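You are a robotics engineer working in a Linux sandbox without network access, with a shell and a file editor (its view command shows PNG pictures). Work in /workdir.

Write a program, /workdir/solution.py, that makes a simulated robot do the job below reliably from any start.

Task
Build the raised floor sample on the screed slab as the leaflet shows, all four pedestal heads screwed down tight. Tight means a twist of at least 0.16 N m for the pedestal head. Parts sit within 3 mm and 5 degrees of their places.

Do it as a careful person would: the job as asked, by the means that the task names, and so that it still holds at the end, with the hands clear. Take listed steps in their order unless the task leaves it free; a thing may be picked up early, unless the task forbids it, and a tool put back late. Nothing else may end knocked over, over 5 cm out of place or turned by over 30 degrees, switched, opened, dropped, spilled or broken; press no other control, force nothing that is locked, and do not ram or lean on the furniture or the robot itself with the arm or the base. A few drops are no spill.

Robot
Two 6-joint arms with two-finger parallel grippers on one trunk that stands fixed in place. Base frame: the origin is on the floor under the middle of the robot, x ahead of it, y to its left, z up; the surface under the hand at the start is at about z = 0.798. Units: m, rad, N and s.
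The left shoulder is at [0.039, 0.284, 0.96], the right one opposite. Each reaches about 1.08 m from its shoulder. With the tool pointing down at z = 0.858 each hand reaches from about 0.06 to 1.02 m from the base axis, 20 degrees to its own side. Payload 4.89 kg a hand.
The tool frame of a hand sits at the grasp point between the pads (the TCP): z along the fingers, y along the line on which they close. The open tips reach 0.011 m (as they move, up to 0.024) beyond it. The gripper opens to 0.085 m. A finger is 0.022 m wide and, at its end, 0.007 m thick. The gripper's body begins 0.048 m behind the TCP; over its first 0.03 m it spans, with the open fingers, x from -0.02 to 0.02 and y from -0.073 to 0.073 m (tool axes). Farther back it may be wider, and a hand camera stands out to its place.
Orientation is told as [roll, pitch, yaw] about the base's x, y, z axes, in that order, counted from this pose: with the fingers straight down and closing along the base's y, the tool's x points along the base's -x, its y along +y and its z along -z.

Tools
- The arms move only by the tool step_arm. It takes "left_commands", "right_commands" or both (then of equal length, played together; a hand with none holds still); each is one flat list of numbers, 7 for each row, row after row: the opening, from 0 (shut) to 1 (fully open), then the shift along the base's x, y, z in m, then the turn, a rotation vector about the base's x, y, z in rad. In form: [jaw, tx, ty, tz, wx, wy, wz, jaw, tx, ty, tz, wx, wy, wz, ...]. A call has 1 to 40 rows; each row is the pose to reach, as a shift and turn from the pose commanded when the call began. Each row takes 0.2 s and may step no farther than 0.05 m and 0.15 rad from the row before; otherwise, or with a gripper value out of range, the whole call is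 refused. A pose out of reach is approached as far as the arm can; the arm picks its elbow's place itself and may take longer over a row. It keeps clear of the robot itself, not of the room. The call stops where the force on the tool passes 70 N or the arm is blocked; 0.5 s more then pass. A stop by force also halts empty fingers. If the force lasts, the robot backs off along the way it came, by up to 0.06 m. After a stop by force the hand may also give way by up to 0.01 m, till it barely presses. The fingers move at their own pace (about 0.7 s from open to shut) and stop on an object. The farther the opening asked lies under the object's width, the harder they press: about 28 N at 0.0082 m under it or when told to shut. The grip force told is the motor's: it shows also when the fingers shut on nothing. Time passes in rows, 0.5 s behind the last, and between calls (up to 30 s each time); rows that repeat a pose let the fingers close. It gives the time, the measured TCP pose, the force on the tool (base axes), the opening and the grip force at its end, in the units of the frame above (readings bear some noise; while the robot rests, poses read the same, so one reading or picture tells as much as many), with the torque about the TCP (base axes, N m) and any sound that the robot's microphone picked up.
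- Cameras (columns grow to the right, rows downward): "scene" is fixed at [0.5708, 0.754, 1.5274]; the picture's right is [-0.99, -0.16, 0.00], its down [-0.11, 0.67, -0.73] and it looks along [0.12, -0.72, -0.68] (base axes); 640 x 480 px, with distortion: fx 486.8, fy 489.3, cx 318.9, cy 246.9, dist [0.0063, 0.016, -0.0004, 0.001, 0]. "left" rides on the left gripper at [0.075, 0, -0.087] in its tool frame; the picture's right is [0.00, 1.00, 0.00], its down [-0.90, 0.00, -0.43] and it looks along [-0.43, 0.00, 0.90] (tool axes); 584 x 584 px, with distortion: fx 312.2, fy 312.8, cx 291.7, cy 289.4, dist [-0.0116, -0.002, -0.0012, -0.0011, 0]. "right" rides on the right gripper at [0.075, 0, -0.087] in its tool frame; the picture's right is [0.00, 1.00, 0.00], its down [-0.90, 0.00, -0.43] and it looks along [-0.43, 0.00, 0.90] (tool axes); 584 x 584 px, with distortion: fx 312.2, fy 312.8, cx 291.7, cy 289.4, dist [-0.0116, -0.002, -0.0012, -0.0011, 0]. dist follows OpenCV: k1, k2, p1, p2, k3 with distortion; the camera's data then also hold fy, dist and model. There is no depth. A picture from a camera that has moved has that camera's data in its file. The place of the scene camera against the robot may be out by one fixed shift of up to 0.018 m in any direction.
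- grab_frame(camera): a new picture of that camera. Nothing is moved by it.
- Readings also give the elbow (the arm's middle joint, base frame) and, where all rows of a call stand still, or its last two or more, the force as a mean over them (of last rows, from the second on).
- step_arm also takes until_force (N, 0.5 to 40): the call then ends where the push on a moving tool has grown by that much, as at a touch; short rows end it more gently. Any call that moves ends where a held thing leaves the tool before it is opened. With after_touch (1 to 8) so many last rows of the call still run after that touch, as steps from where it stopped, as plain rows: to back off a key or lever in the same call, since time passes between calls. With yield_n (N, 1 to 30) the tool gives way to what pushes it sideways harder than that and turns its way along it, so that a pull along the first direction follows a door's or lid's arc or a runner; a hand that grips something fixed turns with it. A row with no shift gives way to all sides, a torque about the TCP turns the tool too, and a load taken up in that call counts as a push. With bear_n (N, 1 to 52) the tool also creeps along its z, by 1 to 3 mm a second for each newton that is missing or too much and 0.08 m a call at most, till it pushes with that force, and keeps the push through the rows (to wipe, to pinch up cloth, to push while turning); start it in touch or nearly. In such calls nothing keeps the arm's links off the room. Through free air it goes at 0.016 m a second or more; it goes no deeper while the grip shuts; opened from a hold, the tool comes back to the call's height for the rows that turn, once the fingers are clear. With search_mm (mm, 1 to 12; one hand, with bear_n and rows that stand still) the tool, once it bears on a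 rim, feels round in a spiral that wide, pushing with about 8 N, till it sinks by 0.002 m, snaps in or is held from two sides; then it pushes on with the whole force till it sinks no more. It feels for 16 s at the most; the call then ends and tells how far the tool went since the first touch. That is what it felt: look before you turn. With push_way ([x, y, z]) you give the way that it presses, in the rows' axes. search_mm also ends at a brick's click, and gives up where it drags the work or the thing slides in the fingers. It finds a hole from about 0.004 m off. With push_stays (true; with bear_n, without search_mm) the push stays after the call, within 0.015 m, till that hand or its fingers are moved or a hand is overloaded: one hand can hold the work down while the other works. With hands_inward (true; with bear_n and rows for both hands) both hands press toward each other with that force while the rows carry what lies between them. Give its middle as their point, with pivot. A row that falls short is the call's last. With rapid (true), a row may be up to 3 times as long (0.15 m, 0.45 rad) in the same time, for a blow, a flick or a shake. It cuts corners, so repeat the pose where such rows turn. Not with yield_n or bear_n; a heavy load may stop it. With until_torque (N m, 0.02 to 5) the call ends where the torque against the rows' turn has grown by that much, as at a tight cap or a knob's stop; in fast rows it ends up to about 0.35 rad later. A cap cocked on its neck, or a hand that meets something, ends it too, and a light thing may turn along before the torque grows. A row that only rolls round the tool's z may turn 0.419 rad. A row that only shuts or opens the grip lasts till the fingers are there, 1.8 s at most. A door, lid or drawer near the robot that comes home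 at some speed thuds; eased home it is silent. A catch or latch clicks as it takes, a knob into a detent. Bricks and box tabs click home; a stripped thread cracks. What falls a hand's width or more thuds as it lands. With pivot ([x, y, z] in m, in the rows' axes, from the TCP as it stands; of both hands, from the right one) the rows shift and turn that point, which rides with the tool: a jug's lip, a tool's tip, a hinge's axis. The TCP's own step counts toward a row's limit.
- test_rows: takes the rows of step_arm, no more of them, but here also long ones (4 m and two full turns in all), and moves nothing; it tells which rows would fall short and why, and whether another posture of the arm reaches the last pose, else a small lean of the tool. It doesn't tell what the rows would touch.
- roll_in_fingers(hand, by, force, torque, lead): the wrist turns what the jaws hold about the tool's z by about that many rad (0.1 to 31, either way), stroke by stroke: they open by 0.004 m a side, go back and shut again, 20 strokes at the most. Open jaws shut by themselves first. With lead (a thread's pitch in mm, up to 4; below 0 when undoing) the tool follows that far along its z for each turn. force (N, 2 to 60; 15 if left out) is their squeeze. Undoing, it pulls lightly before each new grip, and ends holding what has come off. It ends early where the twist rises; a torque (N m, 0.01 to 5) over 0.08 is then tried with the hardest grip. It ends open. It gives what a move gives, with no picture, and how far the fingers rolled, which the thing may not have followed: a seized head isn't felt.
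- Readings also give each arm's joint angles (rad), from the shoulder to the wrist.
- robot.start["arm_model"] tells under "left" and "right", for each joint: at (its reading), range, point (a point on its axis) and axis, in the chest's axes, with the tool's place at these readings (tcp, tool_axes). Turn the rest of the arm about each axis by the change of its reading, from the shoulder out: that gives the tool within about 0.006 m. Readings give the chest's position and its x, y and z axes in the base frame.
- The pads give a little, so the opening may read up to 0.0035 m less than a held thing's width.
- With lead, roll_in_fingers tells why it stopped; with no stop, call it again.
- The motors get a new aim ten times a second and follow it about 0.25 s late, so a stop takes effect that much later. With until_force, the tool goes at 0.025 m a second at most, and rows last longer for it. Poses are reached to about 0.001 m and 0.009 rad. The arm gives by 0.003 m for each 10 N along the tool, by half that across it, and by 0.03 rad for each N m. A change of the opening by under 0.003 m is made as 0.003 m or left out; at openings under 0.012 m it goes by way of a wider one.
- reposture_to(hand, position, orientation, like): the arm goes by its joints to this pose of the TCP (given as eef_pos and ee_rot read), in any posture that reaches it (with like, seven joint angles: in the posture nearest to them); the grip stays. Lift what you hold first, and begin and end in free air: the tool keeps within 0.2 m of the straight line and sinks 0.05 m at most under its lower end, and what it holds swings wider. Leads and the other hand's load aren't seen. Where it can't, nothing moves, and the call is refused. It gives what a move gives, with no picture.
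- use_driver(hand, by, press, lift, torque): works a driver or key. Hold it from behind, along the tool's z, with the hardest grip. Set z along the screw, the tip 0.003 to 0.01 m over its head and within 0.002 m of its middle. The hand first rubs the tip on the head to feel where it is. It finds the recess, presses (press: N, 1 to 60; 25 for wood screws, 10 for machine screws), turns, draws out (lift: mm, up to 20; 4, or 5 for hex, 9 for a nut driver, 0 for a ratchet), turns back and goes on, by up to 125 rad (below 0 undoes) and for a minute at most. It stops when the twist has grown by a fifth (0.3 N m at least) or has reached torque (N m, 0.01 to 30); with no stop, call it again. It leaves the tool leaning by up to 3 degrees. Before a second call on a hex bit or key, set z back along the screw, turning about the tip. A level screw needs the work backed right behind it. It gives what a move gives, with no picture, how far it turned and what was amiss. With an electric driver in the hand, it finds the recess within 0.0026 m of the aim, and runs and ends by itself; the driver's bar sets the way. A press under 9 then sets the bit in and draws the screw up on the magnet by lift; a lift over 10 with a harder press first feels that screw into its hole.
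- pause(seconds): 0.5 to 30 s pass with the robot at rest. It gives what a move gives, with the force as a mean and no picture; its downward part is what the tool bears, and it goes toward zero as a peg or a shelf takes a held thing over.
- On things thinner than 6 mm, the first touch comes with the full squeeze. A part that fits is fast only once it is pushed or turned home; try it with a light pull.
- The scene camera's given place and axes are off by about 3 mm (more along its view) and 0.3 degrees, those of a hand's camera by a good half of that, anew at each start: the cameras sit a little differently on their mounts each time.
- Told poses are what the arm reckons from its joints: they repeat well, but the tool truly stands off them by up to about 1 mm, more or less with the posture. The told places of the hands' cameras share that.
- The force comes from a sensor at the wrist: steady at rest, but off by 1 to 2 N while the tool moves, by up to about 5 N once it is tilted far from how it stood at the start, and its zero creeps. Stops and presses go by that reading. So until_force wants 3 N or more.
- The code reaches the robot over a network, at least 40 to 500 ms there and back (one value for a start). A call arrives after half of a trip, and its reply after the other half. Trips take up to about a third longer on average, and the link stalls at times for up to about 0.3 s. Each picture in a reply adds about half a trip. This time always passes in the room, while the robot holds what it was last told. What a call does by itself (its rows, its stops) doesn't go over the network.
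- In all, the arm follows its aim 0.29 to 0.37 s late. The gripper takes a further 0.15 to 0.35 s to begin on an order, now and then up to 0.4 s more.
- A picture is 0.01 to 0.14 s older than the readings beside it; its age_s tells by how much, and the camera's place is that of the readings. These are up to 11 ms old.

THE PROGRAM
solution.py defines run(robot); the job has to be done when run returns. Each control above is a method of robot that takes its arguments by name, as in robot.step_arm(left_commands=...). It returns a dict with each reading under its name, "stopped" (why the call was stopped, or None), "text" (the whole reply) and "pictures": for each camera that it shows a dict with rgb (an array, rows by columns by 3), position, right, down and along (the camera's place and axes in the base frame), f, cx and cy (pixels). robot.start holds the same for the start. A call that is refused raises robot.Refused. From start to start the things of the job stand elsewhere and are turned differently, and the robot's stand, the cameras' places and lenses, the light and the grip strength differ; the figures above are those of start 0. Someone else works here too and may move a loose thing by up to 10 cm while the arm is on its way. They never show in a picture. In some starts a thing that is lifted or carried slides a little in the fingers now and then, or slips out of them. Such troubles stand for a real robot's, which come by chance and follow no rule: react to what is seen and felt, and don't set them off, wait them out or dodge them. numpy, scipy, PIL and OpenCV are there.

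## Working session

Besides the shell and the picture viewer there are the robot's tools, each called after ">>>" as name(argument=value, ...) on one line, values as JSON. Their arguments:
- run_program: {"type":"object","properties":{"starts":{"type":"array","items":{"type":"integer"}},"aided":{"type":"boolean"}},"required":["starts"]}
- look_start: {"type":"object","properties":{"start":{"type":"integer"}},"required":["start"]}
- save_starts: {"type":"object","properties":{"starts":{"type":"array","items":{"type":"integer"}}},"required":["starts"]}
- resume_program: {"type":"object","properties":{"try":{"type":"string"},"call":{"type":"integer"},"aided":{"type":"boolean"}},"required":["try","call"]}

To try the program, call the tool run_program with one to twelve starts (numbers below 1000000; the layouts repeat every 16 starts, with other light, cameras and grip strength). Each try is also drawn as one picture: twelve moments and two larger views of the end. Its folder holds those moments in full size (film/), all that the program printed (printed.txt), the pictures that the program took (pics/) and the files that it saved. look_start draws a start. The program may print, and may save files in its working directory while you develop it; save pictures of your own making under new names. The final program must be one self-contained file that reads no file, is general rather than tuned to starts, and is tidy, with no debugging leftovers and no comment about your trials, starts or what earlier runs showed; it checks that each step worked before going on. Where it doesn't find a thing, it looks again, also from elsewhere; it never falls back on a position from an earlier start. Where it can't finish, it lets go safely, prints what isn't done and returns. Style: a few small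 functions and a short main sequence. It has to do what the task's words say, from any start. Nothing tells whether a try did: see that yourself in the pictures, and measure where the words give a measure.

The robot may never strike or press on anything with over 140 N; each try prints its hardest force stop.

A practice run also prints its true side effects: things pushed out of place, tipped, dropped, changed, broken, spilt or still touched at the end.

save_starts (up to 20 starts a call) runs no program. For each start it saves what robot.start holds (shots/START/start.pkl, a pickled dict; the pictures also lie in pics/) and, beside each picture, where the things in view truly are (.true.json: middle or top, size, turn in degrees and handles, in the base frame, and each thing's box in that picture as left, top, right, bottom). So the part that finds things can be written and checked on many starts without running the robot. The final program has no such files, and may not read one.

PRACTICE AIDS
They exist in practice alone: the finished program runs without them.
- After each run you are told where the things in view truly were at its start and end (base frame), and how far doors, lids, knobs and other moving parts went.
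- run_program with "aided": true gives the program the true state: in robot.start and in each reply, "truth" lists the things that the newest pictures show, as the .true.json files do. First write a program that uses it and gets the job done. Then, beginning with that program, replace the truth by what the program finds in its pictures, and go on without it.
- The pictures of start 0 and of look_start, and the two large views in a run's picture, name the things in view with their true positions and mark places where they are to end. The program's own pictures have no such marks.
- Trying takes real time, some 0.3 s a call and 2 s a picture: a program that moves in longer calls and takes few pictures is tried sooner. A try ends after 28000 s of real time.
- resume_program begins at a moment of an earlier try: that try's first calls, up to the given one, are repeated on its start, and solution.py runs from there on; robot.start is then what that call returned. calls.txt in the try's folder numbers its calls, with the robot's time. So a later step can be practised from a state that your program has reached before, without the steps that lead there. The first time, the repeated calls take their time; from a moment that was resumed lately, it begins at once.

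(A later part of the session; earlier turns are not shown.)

>>> run_program(starts=[35,37,38,40,41,42,43,44,45,46,63,49], aided=true)

```text
start 35: the program ran to its end; ended at 1213 s after 362 calls; force stops 0; side effects: none; picture: runs/010_start35/film.png
truly, at the start (base frame, m): rubber pad middle [0.495, -0.045, 0.811], turned -41.0 degrees; rubber pad middle [0.576, -0.209, 0.813], turned -63.0 degrees; rubber pad middle [0.64, -0.12, 0.813], turned -176.0 degrees; rubber pad middle [0.841, 0.081, 0.813], turned 70.0 degrees; pegged batten middle [0.652, -0.006, 0.826], turned -90.0 degrees; pegged batten middle [0.652, -0.062, 0.826], turned -90.0 degrees; drilled floorboard middle [0.537, 0.402, 0.814], turned -90.0 degrees; drilled floorboard middle [0.606, 0.402, 0.814], turned -90.0 degrees; drilled floorboard middle [0.675, 0.402, 0.814], turned -90.0 degrees; drilled floorboard middle [0.744, 0.402, 0.814], turned -90.0 degrees; drilled floorboard middle [0.813, 0.402, 0.814], turned -91.0 degrees; pedestal head middle [0.858, -0.18, 0.829], turned 150.0 degrees; pedestal head middle [0.42, -0.192, 0.82], turned -164.0 degrees; pedestal head middle [0.702, -0.126, 0.834], turned -90.0 degrees; pedestal head middle [0.841, -0.091, 0.829], turned 173.0 degrees; screed slab middle [0.652, 0.15, 0.832], turned -90.0 degrees
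truly, at the end (base frame, m): rubber pad middle [0.589, 0.075, 0.877], turned -58.0 degrees; rubber pad middle [0.588, 0.225, 0.877], turned 178.0 degrees; pegged batten middle [0.653, 0.076, 0.903], turned -90.0 degrees; pegged batten middle [0.652, 0.226, 0.903], turned -90.0 degrees; drilled floorboard middle [0.736, 0.151, 0.915], turned -90.0 degrees; drilled floorboard middle [0.695, 0.151, 0.915], turned -90.0 degrees; drilled floorboard middle [0.652, 0.15, 0.915], turned -90.0 degrees; drilled floorboard middle [0.611, 0.15, 0.915], turned -90.0 degrees; drilled floorboard middle [0.568, 0.149, 0.915], turned -90.0 degrees; pedestal head middle [0.589, 0.225, 0.872], turned -99.0 degrees; pedestal head middle [0.715, 0.075, 0.872], turned 159.0 degrees; pedestal head middle [0.589, 0.075, 0.872], turned 137.0 degrees
The floor sample is built.

start 37: the program ran to its end; ended at 4025 s after 1585 calls; force stops 0; side effects: none; picture: runs/010_start37/film.png
truly, at the start (base frame, m): rubber pad middle [0.502, -0.349, 0.804], turned 176.0 degrees; rubber pad middle [0.719, -0.244, 0.813], turned 78.0 degrees; rubber pad middle [0.66, -0.323, 0.813], turned 6.0 degrees; rubber pad middle [0.774, 0.0, 0.813], turned -76.0 degrees; pegged batten middle [0.602, -0.106, 0.826], turned -90.0 degrees; pegged batten middle [0.602, -0.162, 0.826], turned -90.0 degrees; drilled floorboard middle [0.487, 0.302, 0.814], turned -90.0 degrees; drilled floorboard middle [0.557, 0.385, 0.814], turned -91.0 degrees; drilled floorboard middle [0.629, 0.353, 0.814], turned 83.0 degrees; drilled floorboard middle [0.694, 0.302, 0.814], turned -90.0 degrees; drilled floorboard middle [0.796, 0.364, 0.814], turned -100.0 degrees; pedestal head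 middle [0.452, 0.02, 0.829], turned -13.0 degrees; pedestal head middle [0.826, -0.238, 0.829], turned 68.0 degrees; pedestal head middle [0.764, -0.125, 0.829], turned -79.0 degrees; pedestal head middle [0.747, -0.343, 0.82], turned -70.0 degrees; screed slab middle [0.602, 0.05, 0.832], turned -90.0 degrees
truly, at the end (base frame, m): rubber pad middle [0.502, -0.349, 0.804], turned 176.0 degrees; rubber pad middle [0.361, -0.001, 0.804], turned 81.0 degrees; rubber pad middle [0.66, -0.323, 0.813], turned 6.0 degrees; rubber pad middle [0.774, 0.0, 0.813], turned -76.0 degrees; pegged batten middle [0.602, -0.106, 0.826], turned -90.0 degrees; pegged batten middle [0.621, -0.2, 0.826], turned -90.0 degrees; drilled floorboard middle [0.487, 0.302, 0.814], turned -90.0 degrees; drilled floorboard middle [0.557, 0.385, 0.814], turned -91.0 degrees; drilled floorboard middle [0.629, 0.353, 0.814], turned 83.0 degrees; drilled floorboard middle [0.694, 0.302, 0.814], turned -90.0 degrees; drilled floorboard middle [0.796, 0.364, 0.814], turned -100.0 degrees; pedestal head middle [0.665, 0.125, 0.872], turned 69.0 degrees; pedestal head middle [0.824, -0.237, 0.829], turned 158.0 degrees; pedestal head middle [0.539, 0.125, 0.872], turned -101.0 degrees; pedestal head middle [0.665, -0.025, 0.872], turned -44.0 degrees
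Trying again, since no head can be brought to its seat
Trying again, since no head can be brought to its seat
Trying again, since no head can be brought to its seat
Trying again, since no head can be brought to its seat
Trying again, since no head can be brought to its seat
Trying again, since no head can be brought to its seat
Trying again, since no head can be brought to its seat
Trying again, since no head can be brought to its seat
Trying again, since no head can be brought to its seat
Trying again, since no head can be brought to its seat
Trying again, since no head can be brought to its seat
Trying again, since no head can be brought to its seat
Trying again, since no head can be brought to its seat
Trying again, since no head can be brought to its seat
Stopped, since the head won't go on. Not fitted: {'head': 1, 'pad': 4, 'batten': 2, 'board': 5}

start 38: the program ran to its end; ended at 1268 s after 388 calls; force stops 0; side effects: none; picture: runs/010_start38/film.png
truly, at the start (base frame, m): rubber pad middle [0.9, -0.386, 0.811], turned 178.0 degrees; rubber pad middle [0.872, -0.33, 0.813], turned 95.0 degrees; rubber pad middle [0.95, -0.128, 0.813], turned 61.0 degrees; rubber pad middle [0.926, -0.043, 0.813], turned -107.0 degrees; pegged batten middle [0.628, -0.336, 0.826], turned 92.0 degrees; pegged batten middle [0.752, -0.212, 0.826], turned -90.0 degrees; drilled floorboard middle [0.617, 0.281, 0.814], turned 72.0 degrees; drilled floorboard middle [0.706, 0.252, 0.814], turned -90.0 degrees; drilled floorboard middle [0.775, 0.252, 0.814], turned -90.0 degrees; drilled floorboard middle [0.844, 0.252, 0.814], turned -90.0 degrees; drilled floorboard middle [0.917, 0.119, 0.814], turned 85.0 degrees; pedestal head middle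 [0.973, -0.368, 0.829], turned -153.0 degrees; pedestal head middle [0.525, -0.14, 0.816], turned 96.0 degrees; pedestal head middle [0.49, -0.177, 0.82], turned -35.0 degrees; pedestal head middle [0.917, -0.271, 0.829], turned 47.0 degrees; screed slab middle [0.752, 0.0, 0.832], turned -90.0 degrees
truly, at the end (base frame, m): rubber pad middle [0.815, -0.076, 0.877], turned 161.0 degrees; rubber pad middle [0.815, 0.074, 0.877], turned 115.0 degrees; rubber pad middle [0.689, 0.074, 0.877], turned 71.0 degrees; rubber pad middle [0.689, -0.077, 0.877], turned -104.0 degrees; pegged batten middle [0.753, 0.074, 0.903], turned 90.0 degrees; pegged batten middle [0.753, -0.076, 0.903], turned -90.0 degrees; drilled floorboard middle [0.837, 0.0, 0.915], turned 90.0 degrees; drilled floorboard middle [0.795, 0.0, 0.915], turned -90.0 degrees; drilled floorboard middle [0.712, -0.001, 0.915], turned -90.0 degrees; drilled floorboard middle [0.754, 0.0, 0.915], turned -90.0 degrees; drilled floorboard middle [0.67, 0.0, 0.915], turned 90.0 degrees; pedestal head middle [0.689, -0.076, 0.872], turned 134.0 degrees; pedestal head middle [0.689, 0.074, 0.872], turned -133.0 degrees; pedestal head middle [0.815, 0.075, 0.872], turned 36.0 degrees; pedestal head middle [0.815, -0.075, 0.872], turned 46.0 degrees
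The floor sample is built.

start 40: the program ran to its end; ended at 3536 s after 1301 calls; force stops 0; side effects: none; picture: runs/010_start40/film.png
truly, at the start (base frame, m): rubber pad middle [0.497, -0.227, 0.813], turned 106.0 degrees; rubber pad middle [0.735, -0.194, 0.813], turned -10.0 degrees; rubber pad middle [0.818, -0.158, 0.813], turned -123.0 degrees; rubber pad middle [0.805, -0.036, 0.813], turned -5.0 degrees; pegged batten middle [0.602, -0.006, 0.826], turned -90.0 degrees; pegged batten middle [0.624, -0.061, 0.826], turned 89.0 degrees; drilled floorboard middle [0.469, 0.464, 0.814], turned 102.0 degrees; drilled floorboard middle [0.556, 0.402, 0.814], turned -90.0 degrees; drilled floorboard middle [0.614, 0.444, 0.814], turned 93.0 degrees; drilled floorboard middle [0.697, 0.454, 0.814], turned 95.0 degrees; drilled floorboard middle [0.782, 0.488, 0.814], turned 83.0 degrees; pedestal head middle [0.759, 0.059, 0.829], turned -124.0 degrees; pedestal head middle [0.577, -0.126, 0.834], turned -90.0 degrees; pedestal head middle [0.803, -0.327, 0.82], turned 86.0 degrees; pedestal head middle [0.75, 0.15, 0.829], turned -4.0 degrees; screed slab middle [0.602, 0.15, 0.832], turned -90.0 degrees
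truly, at the end (base frame, m): rubber pad middle [0.497, -0.227, 0.813], turned 106.0 degrees; rubber pad middle [0.735, -0.194, 0.813], turned -10.0 degrees; rubber pad middle [0.818, -0.158, 0.813], turned -123.0 degrees; rubber pad middle [0.602, -0.158, 0.813], turned -6.0 degrees; pegged batten middle [0.382, -0.08, 0.817], turned 180.0 degrees; pegged batten middle [0.621, -0.032, 0.826], turned 90.0 degrees; drilled floorboard middle [0.469, 0.464, 0.814], turned 102.0 degrees; drilled floorboard middle [0.556, 0.402, 0.814], turned -90.0 degrees; drilled floorboard middle [0.614, 0.444, 0.814], turned 93.0 degrees; drilled floorboard middle [0.697, 0.454, 0.814], turned 95.0 degrees; drilled floorboard middle [0.782, 0.488, 0.814], turned 83.0 degrees; pedestal head middle [0.735, 0.076, 0.828], turned 147.0 degrees; pedestal head middle [0.665, 0.225, 0.872], turned -89.0 degrees; pedestal head middle [0.539, 0.225, 0.872], turned 50.0 degrees; pedestal head middle [0.665, 0.075, 0.872], turned 34.0 degrees
Trying again, since the batten has slipped out
Trying again, since no head can be brought to its seat
Trying again, since no head can be brought to its seat
Trying again, since no head can be brought to its seat
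Trying again, since no head can be brought to its seat
Trying again, since no head can be brought to its seat
Trying again, since no head can be brought to its seat
Trying again, since no head can be brought to its seat
Trying again, since the batten has slipped out
Trying again, since no head can be brought to its seat
Trying again, since the batten has slipped out
Trying again, since the batten has slipped out
Trying again, since the batten has slipped out
Trying again, since the batten has slipped out
Stopped, since the head won't go on. Not fitted: {'head': 1, 'pad': 4, 'batten': 2, 'board': 5}

start 41: the program did not end by itself; ended at 80 s after 48 calls; force stops 0; side effects: none; picture: runs/010_start41/film.png
truly, at the start (base frame, m): rubber pad middle [0.603, -0.279, 0.813], turned 108.0 degrees; rubber pad middle [0.679, -0.299, 0.804], turned 46.0 degrees; rubber pad middle [0.636, -0.206, 0.813], turned -138.0 degrees; rubber pad middle [0.921, -0.218, 0.813], turned -130.0 degrees; pegged batten middle [0.702, -0.056, 0.826], turned -90.0 degrees; pegged batten middle [0.702, -0.112, 0.826], turned -90.0 degrees; drilled floorboard middle [0.539, 0.172, 0.812], turned 83.0 degrees; drilled floorboard middle [0.656, 0.352, 0.814], turned -90.0 degrees; drilled floorboard middle [0.725, 0.352, 0.814], turned -90.0 degrees; drilled floorboard middle [0.794, 0.352, 0.814], turned -90.0 degrees; drilled floorboard middle [0.863, 0.352, 0.814], turned -91.0 degrees; pedestal head middle [0.739, -0.183, 0.829], turned -110.0 degrees; pedestal head middle [0.837, -0.175, 0.829], turned 43.0 degrees; pedestal head middle [0.901, -0.097, 0.829], turned 21.0 degrees; pedestal head middle [0.872, 0.052, 0.829], turned -51.0 degrees; screed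 slab middle [0.702, 0.1, 0.832], turned -90.0 degrees
truly, at the end (base frame, m): rubber pad middle [0.603, -0.279, 0.813], turned 108.0 degrees; rubber pad middle [0.679, -0.299, 0.804], turned 46.0 degrees; rubber pad middle [0.636, -0.206, 0.813], turned -138.0 degrees; rubber pad middle [0.921, -0.218, 0.813], turned -130.0 degrees; pegged batten middle [0.702, -0.056, 0.826], turned -90.0 degrees; pegged batten middle [0.702, -0.112, 0.826], turned -90.0 degrees; drilled floorboard middle [0.539, 0.172, 0.812], turned 83.0 degrees; drilled floorboard middle [0.656, 0.352, 0.814], turned -90.0 degrees; drilled floorboard middle [0.725, 0.352, 0.814], turned -90.0 degrees; drilled floorboard middle [0.794, 0.352, 0.814], turned -90.0 degrees; drilled floorboard middle [0.863, 0.352, 0.814], turned -91.0 degrees; pedestal head middle [0.739, -0.183, 0.829], turned -110.0 degrees; pedestal head middle [0.837, -0.175, 0.829], turned 43.0 degrees; pedestal head middle [0.901, -0.097, 0.829], turned 21.0 degrees; pedestal head middle [0.872, 0.052, 0.829], turned -51.0 degrees; screed slab middle [0.702, 0.1, 0.832], turned -90.0 degrees

start 42: the program did not end by itself; ended at 83 s after 47 calls; force stops 0; side effects: none; picture: runs/010_start42/film.png
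truly, at the start (base frame, m): rubber pad middle [0.596, -0.36, 0.813], turned 178.0 degrees; rubber pad middle [0.847, -0.224, 0.813], turned 84.0 degrees; rubber pad middle [0.78, -0.291, 0.813], turned -2.0 degrees; rubber pad middle [0.883, -0.388, 0.811], turned 157.0 degrees; pegged batten middle [0.695, -0.193, 0.826], turned -119.0 degrees; pegged batten middle [0.907, 0.0, 0.826], turned 179.0 degrees; drilled floorboard middle [0.542, 0.244, 0.811], turned 89.0 degrees; drilled floorboard middle [0.616, 0.261, 0.814], turned -98.0 degrees; drilled floorboard middle [0.736, 0.236, 0.814], turned 90.0 degrees; drilled floorboard middle [0.794, 0.252, 0.814], turned -90.0 degrees; drilled floorboard middle [0.863, 0.252, 0.814], turned -91.0 degrees; pedestal head middle [0.552, -0.121, 0.829], turned 73.0 degrees; pedestal head middle [0.423, -0.211, 0.816], turned -15.0 degrees; pedestal head middle [0.915, -0.274, 0.829], turned 108.0 degrees; pedestal head middle [0.861, -0.156, 0.829], turned -78.0 degrees; screed slab middle [0.702, 0.0, 0.832], turned -90.0 degrees
truly, at the end (base frame, m): rubber pad middle [0.596, -0.36, 0.813], turned 178.0 degrees; rubber pad middle [0.847, -0.224, 0.813], turned 84.0 degrees; rubber pad middle [0.78, -0.291, 0.813], turned -2.0 degrees; rubber pad middle [0.883, -0.388, 0.811], turned 157.0 degrees; pegged batten middle [0.695, -0.193, 0.826], turned -119.0 degrees; pegged batten middle [0.907, 0.0, 0.826], turned 179.0 degrees; drilled floorboard middle [0.542, 0.244, 0.811], turned 89.0 degrees; drilled floorboard middle [0.616, 0.261, 0.814], turned -98.0 degrees; drilled floorboard middle [0.736, 0.236, 0.814], turned 90.0 degrees; drilled floorboard middle [0.794, 0.252, 0.814], turned -90.0 degrees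; drilled floorboard middle [0.863, 0.252, 0.814], turned -91.0 degrees; pedestal head middle [0.552, -0.121, 0.829], turned 73.0 degrees; pedestal head middle [0.423, -0.211, 0.816], turned -15.0 degrees; pedestal head middle [0.915, -0.274, 0.829], turned 108.0 degrees; pedestal head middle [0.861, -0.156, 0.829], turned -78.0 degrees; screed slab middle [0.702, 0.0, 0.832], turned -90.0 degrees

start 43: the program ran to its end; ended at 1352 s after 391 calls; force stops 0; side effects: none; picture: runs/010_start43/film.png
truly, at the start (base frame, m): rubber pad middle [0.792, -0.284, 0.813], turned 77.0 degrees; rubber pad middle [0.929, -0.322, 0.813], turned -109.0 degrees; rubber pad middle [0.922, -0.017, 0.813], turned -14.0 degrees; rubber pad middle [0.861, -0.3, 0.813], turned -116.0 degrees; pegged batten middle [0.752, -0.106, 0.826], turned -90.0 degrees; pegged batten middle [0.801, -0.165, 0.826], turned 84.0 degrees; drilled floorboard middle [0.607, 0.193, 0.814], turned -94.0 degrees; drilled floorboard middle [0.706, 0.302, 0.814], turned -90.0 degrees; drilled floorboard middle [0.775, 0.302, 0.814], turned -90.0 degrees; drilled floorboard middle [0.844, 0.302, 0.814], turned -90.0 degrees; drilled floorboard middle [0.949, 0.208, 0.814], turned -84.0 degrees; pedestal head middle [0.599, 0.049, 0.829], turned -104.0 degrees; pedestal head middle [0.959, -0.255, 0.829], turned -138.0 degrees; pedestal head middle [0.596, -0.166, 0.82], turned -168.0 degrees; pedestal head middle [0.953, -0.093, 0.829], turned -146.0 degrees; screed slab middle [0.752, 0.05, 0.832], turned -90.0 degrees
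truly, at the end (base frame, m): rubber pad middle [0.689, 0.125, 0.877], turned 76.0 degrees; rubber pad middle [0.815, 0.124, 0.877], turned -15.0 degrees; rubber pad middle [0.813, -0.026, 0.877], turned -123.0 degrees; pegged batten middle [0.752, -0.025, 0.903], turned -90.0 degrees; pegged batten middle [0.752, 0.124, 0.903], turned 90.0 degrees; drilled floorboard middle [0.836, 0.049, 0.915], turned -90.0 degrees; drilled floorboard middle [0.794, 0.05, 0.915], turned -90.0 degrees; drilled floorboard middle [0.752, 0.049, 0.915], turned -90.0 degrees; drilled floorboard middle [0.71, 0.05, 0.915], turned -90.0 degrees; drilled floorboard middle [0.668, 0.049, 0.915], turned -90.0 degrees; pedestal head middle [0.814, -0.026, 0.872], turned 107.0 degrees; pedestal head middle [0.689, 0.125, 0.872], turned -131.0 degrees; pedestal head middle [0.815, 0.124, 0.872], turned -111.0 degrees
The floor sample is built.

start 44: the simulator could not run this start; take another

start 45: the program ran to its end; ended at 1316 s after 374 calls; force stops 0; side effects: none; picture: runs/010_start45/film.png
truly, at the start (base frame, m): rubber pad middle [0.65, -0.328, 0.812], turned -20.0 degrees; rubber pad middle [0.831, -0.309, 0.813], turned -23.0 degrees; rubber pad middle [0.637, -0.117, 0.809], turned 135.0 degrees; rubber pad middle [0.778, -0.228, 0.813], turned -116.0 degrees; pegged batten middle [0.802, -0.106, 0.826], turned -90.0 degrees; pegged batten middle [0.802, -0.162, 0.826], turned -90.0 degrees; drilled floorboard middle [0.662, 0.327, 0.814], turned -72.0 degrees; drilled floorboard middle [0.756, 0.302, 0.814], turned -90.0 degrees; drilled floorboard middle [0.825, 0.302, 0.814], turned -90.0 degrees; drilled floorboard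 middle [0.894, 0.302, 0.814], turned -90.0 degrees; drilled floorboard middle [0.963, 0.302, 0.814], turned -91.0 degrees; pedestal head middle [0.663, -0.218, 0.829], turned -27.0 degrees; pedestal head middle [0.981, -0.131, 0.829], turned 15.0 degrees; pedestal head middle [0.948, -0.35, 0.82], turned -175.0 degrees; pedestal head middle [0.932, -0.263, 0.829], turned 100.0 degrees; screed slab middle [0.802, 0.05, 0.832], turned -90.0 degrees
truly, at the end (base frame, m): rubber pad middle [0.863, -0.025, 0.877], turned -15.0 degrees; rubber pad middle [0.865, 0.124, 0.877], turned 151.0 degrees; rubber pad middle [0.738, 0.125, 0.877], turned -126.0 degrees; pegged batten middle [0.801, -0.025, 0.903], turned -91.0 degrees; pegged batten middle [0.802, 0.125, 0.903], turned -90.0 degrees; drilled floorboard middle [0.886, 0.049, 0.915], turned -91.0 degrees; drilled floorboard middle [0.76, 0.05, 0.915], turned -91.0 degrees; drilled floorboard middle [0.802, 0.051, 0.915], turned -90.0 degrees; drilled floorboard middle [0.844, 0.05, 0.915], turned -90.0 degrees; drilled floorboard middle [0.718, 0.051, 0.915], turned -90.0 degrees; pedestal head middle [0.864, 0.124, 0.872], turned -18.0 degrees; pedestal head middle [0.864, -0.026, 0.872], turned -142.0 degrees; pedestal head middle [0.738, 0.125, 0.872], turned 124.0 degrees
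The floor sample is built.

start 46: the program ran to its end; ended at 1356 s after 367 calls; force stops 0; side effects: none; picture: runs/010_start46/film.png
truly, at the start (base frame, m): rubber pad middle [0.542, -0.186, 0.81], turned -33.0 degrees; rubber pad middle [0.737, -0.374, 0.813], turned 94.0 degrees; rubber pad middle [0.849, -0.386, 0.811], turned -19.0 degrees; rubber pad middle [0.864, -0.157, 0.813], turned -107.0 degrees; pegged batten middle [0.702, -0.156, 0.826], turned -90.0 degrees; pegged batten middle [0.702, -0.212, 0.826], turned -90.0 degrees; drilled floorboard middle [0.548, 0.26, 0.814], turned -73.0 degrees; drilled floorboard middle [0.656, 0.252, 0.814], turned -90.0 degrees; drilled floorboard middle [0.725, 0.252, 0.814], turned -90.0 degrees; drilled floorboard middle [0.794, 0.252, 0.814], turned -90.0 degrees; drilled floorboard middle [0.863, 0.252, 0.814], turned -91.0 degrees; pedestal head middle [0.486, -0.044, 0.823], turned 173.0 degrees; pedestal head middle [0.744, -0.295, 0.829], turned 47.0 degrees; pedestal head middle [0.599, -0.354, 0.829], turned -144.0 degrees; pedestal head middle [0.855, -0.093, 0.829], turned 87.0 degrees; screed slab middle [0.702, 0.0, 0.832], turned -90.0 degrees
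truly, at the end (base frame, m): rubber pad middle [0.639, 0.075, 0.877], turned -22.0 degrees; rubber pad middle [0.764, -0.075, 0.877], turned 99.0 degrees; rubber pad middle [0.639, -0.074, 0.877], turned -30.0 degrees; rubber pad middle [0.766, 0.074, 0.877], turned -105.0 degrees; pegged batten middle [0.703, 0.075, 0.903], turned -90.0 degrees; pegged batten middle [0.703, -0.075, 0.903], turned -91.0 degrees; drilled floorboard middle [0.619, 0.0, 0.915], turned -90.0 degrees; drilled floorboard middle [0.744, -0.001, 0.915], turned -90.0 degrees; drilled floorboard middle [0.703, 0.0, 0.915], turned -90.0 degrees; drilled floorboard middle [0.787, -0.001, 0.915], turned -90.0 degrees; drilled floorboard middle [0.661, 0.0, 0.915], turned -90.0 degrees; pedestal head middle [0.765, 0.075, 0.872], turned 168.0 degrees; pedestal head middle [0.765, -0.075, 0.872], turned 80.0 degrees; pedestal head middle [0.639, 0.075, 0.872], turned -136.0 degrees; pedestal head middle [0.639, -0.075, 0.872], turned 106.0 degrees
The floor sample is built.

start 63: the program ran to its end; ended at 1326 s after 409 calls; force stops 0; side effects: none; picture: runs/010_start63/film.png
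truly, at the start (base frame, m): rubber pad middle [0.801, -0.288, 0.813], turned -11.0 degrees; rubber pad middle [0.871, -0.269, 0.813], turned -119.0 degrees; rubber pad middle [0.738, -0.318, 0.813], turned -121.0 degrees; rubber pad middle [0.879, -0.06, 0.813], turned 76.0 degrees; pegged batten middle [0.652, -0.105, 0.826], turned 94.0 degrees; pegged batten middle [0.702, -0.162, 0.826], turned -90.0 degrees; drilled floorboard middle [0.587, 0.302, 0.814], turned -90.0 degrees; drilled floorboard middle [0.656, 0.302, 0.814], turned -90.0 degrees; drilled floorboard middle [0.725, 0.302, 0.814], turned -90.0 degrees; drilled floorboard middle [0.794, 0.302, 0.814], turned -90.0 degrees; drilled floorboard middle [0.863, 0.302, 0.814], turned -91.0 degrees; pedestal head middle [0.881, -0.366, 0.815], turned -93.0 degrees; pedestal head middle [0.677, -0.226, 0.834], turned -90.0 degrees; pedestal head middle [0.752, -0.226, 0.834], turned -90.0 degrees; pedestal head middle [0.863, -0.152, 0.829], turned -142.0 degrees; screed slab middle [0.702, 0.05, 0.832], turned -90.0 degrees
truly, at the end (base frame, m): rubber pad middle [0.638, -0.026, 0.877], turned 78.0 degrees; pegged batten middle [0.702, -0.025, 0.903], turned 90.0 degrees; pegged batten middle [0.702, 0.125, 0.903], turned -90.0 degrees; drilled floorboard middle [0.618, 0.05, 0.915], turned -90.0 degrees; drilled floorboard middle [0.744, 0.05, 0.915], turned -90.0 degrees; drilled floorboard middle [0.702, 0.05, 0.915], turned -90.0 degrees; drilled floorboard middle [0.66, 0.05, 0.915], turned -90.0 degrees; drilled floorboard middle [0.785, 0.05, 0.915], turned -90.0 degrees; pedestal head middle [0.638, -0.025, 0.872], turned 47.0 degrees; pedestal head middle [0.639, 0.125, 0.872],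 turned 44.0 degrees
Trying again, since the fingers missed the batten
Trying again, since the board has slipped out
The floor sample is built.

start 49: the program did not end by itself; ended at 93 s after 40 calls; force stops 0; side effects: none; picture: runs/010_start49/film.png
truly, at the start (base frame, m): rubber pad middle [0.59, -0.258, 0.809], turned 111.0 degrees; rubber pad middle [0.765, -0.337, 0.811], turned 147.0 degrees; rubber pad middle [0.591, -0.163, 0.81], turned 32.0 degrees; rubber pad middle [0.843, -0.285, 0.813], turned -45.0 degrees; pegged batten middle [0.752, -0.106, 0.826], turned -90.0 degrees; pegged batten middle [0.752, -0.162, 0.826], turned -90.0 degrees; drilled floorboard middle [0.637, 0.302, 0.814], turned -90.0 degrees; drilled floorboard middle [0.706, 0.302, 0.814], turned -90.0 degrees; drilled floorboard middle [0.775, 0.302, 0.814], turned -90.0 degrees; drilled floorboard middle [0.844, 0.302, 0.814], turned -90.0 degrees; drilled floorboard middle [0.936, 0.369, 0.814], turned 101.0 degrees; pedestal head middle [0.704, -0.235, 0.829], turned 25.0 degrees; pedestal head middle [0.94, -0.194, 0.829], turned 129.0 degrees; pedestal head middle [0.962, -0.269, 0.829], turned -40.0 degrees; pedestal head middle [0.958, 0.051, 0.829], turned -102.0 degrees; screed slab middle [0.752, 0.05, 0.832], turned -90.0 degrees
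truly, at the end (base frame, m): rubber pad middle [0.59, -0.258, 0.809], turned 111.0 degrees; rubber pad middle [0.765, -0.337, 0.811], turned 147.0 degrees; rubber pad middle [0.591, -0.163, 0.81], turned 32.0 degrees; rubber pad middle [0.843, -0.285, 0.813], turned -45.0 degrees; pegged batten middle [0.752, -0.106, 0.826], turned -90.0 degrees; pegged batten middle [0.752, -0.162, 0.826], turned -90.0 degrees; drilled floorboard middle [0.637, 0.302, 0.814], turned -90.0 degrees; drilled floorboard middle [0.706, 0.302, 0.814], turned -90.0 degrees; drilled floorboard middle [0.775, 0.302, 0.814], turned -90.0 degrees; drilled floorboard middle [0.844, 0.302, 0.814], turned -90.0 degrees; drilled floorboard middle [0.936, 0.369, 0.814], turned 101.0 degrees; pedestal head middle [0.704, -0.235, 0.829], turned 25.0 degrees; pedestal head middle [0.94, -0.194, 0.829], turned 129.0 degrees; pedestal head middle [0.962, -0.269, 0.829], turned -40.0 degrees; pedestal head middle [0.958, 0.051, 0.829], turned -102.0 degrees; screed slab middle [0.752, 0.05, 0.832], turned -90.0 degrees
```

```bash
cd /workdir; ls; ls runs | tail -20; wc -l src/*.py; ls runs/010_start41; tail -20 runs/010_start41/printed.txt; tail -5 runs/010_start41/calls.txt
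```

```text
__pycache__
dev
my
pics
runs
shots
solution.py
src
start0
008_start36
008_start47
009_start32
009_start33
009_start34
009_start36
009_start39
009_start47
010_start35
010_start37
010_start38
010_start40
010_start41
010_start42
010_start43
010_start44
010_start45
010_start46
010_start49
010_start63
   29 src/00_head.py
   46 src/10_geometry.py
  196 src/15_shapes.py
  200 src/20_vision.py
  178 src/25_find.py
  156 src/30_arm.py
  153 src/35_plan.py
  355 src/40_site.py
 1313 total
calls.txt
film
film.png
log.txt
pics
printed.txt
solution.py
truths.pkl
44 68.7 s grab_frame
45 71.2 s step_arm
46 71.3 s grab_frame
47 76.6 s step_arm
48 79.7 s step_arm
```

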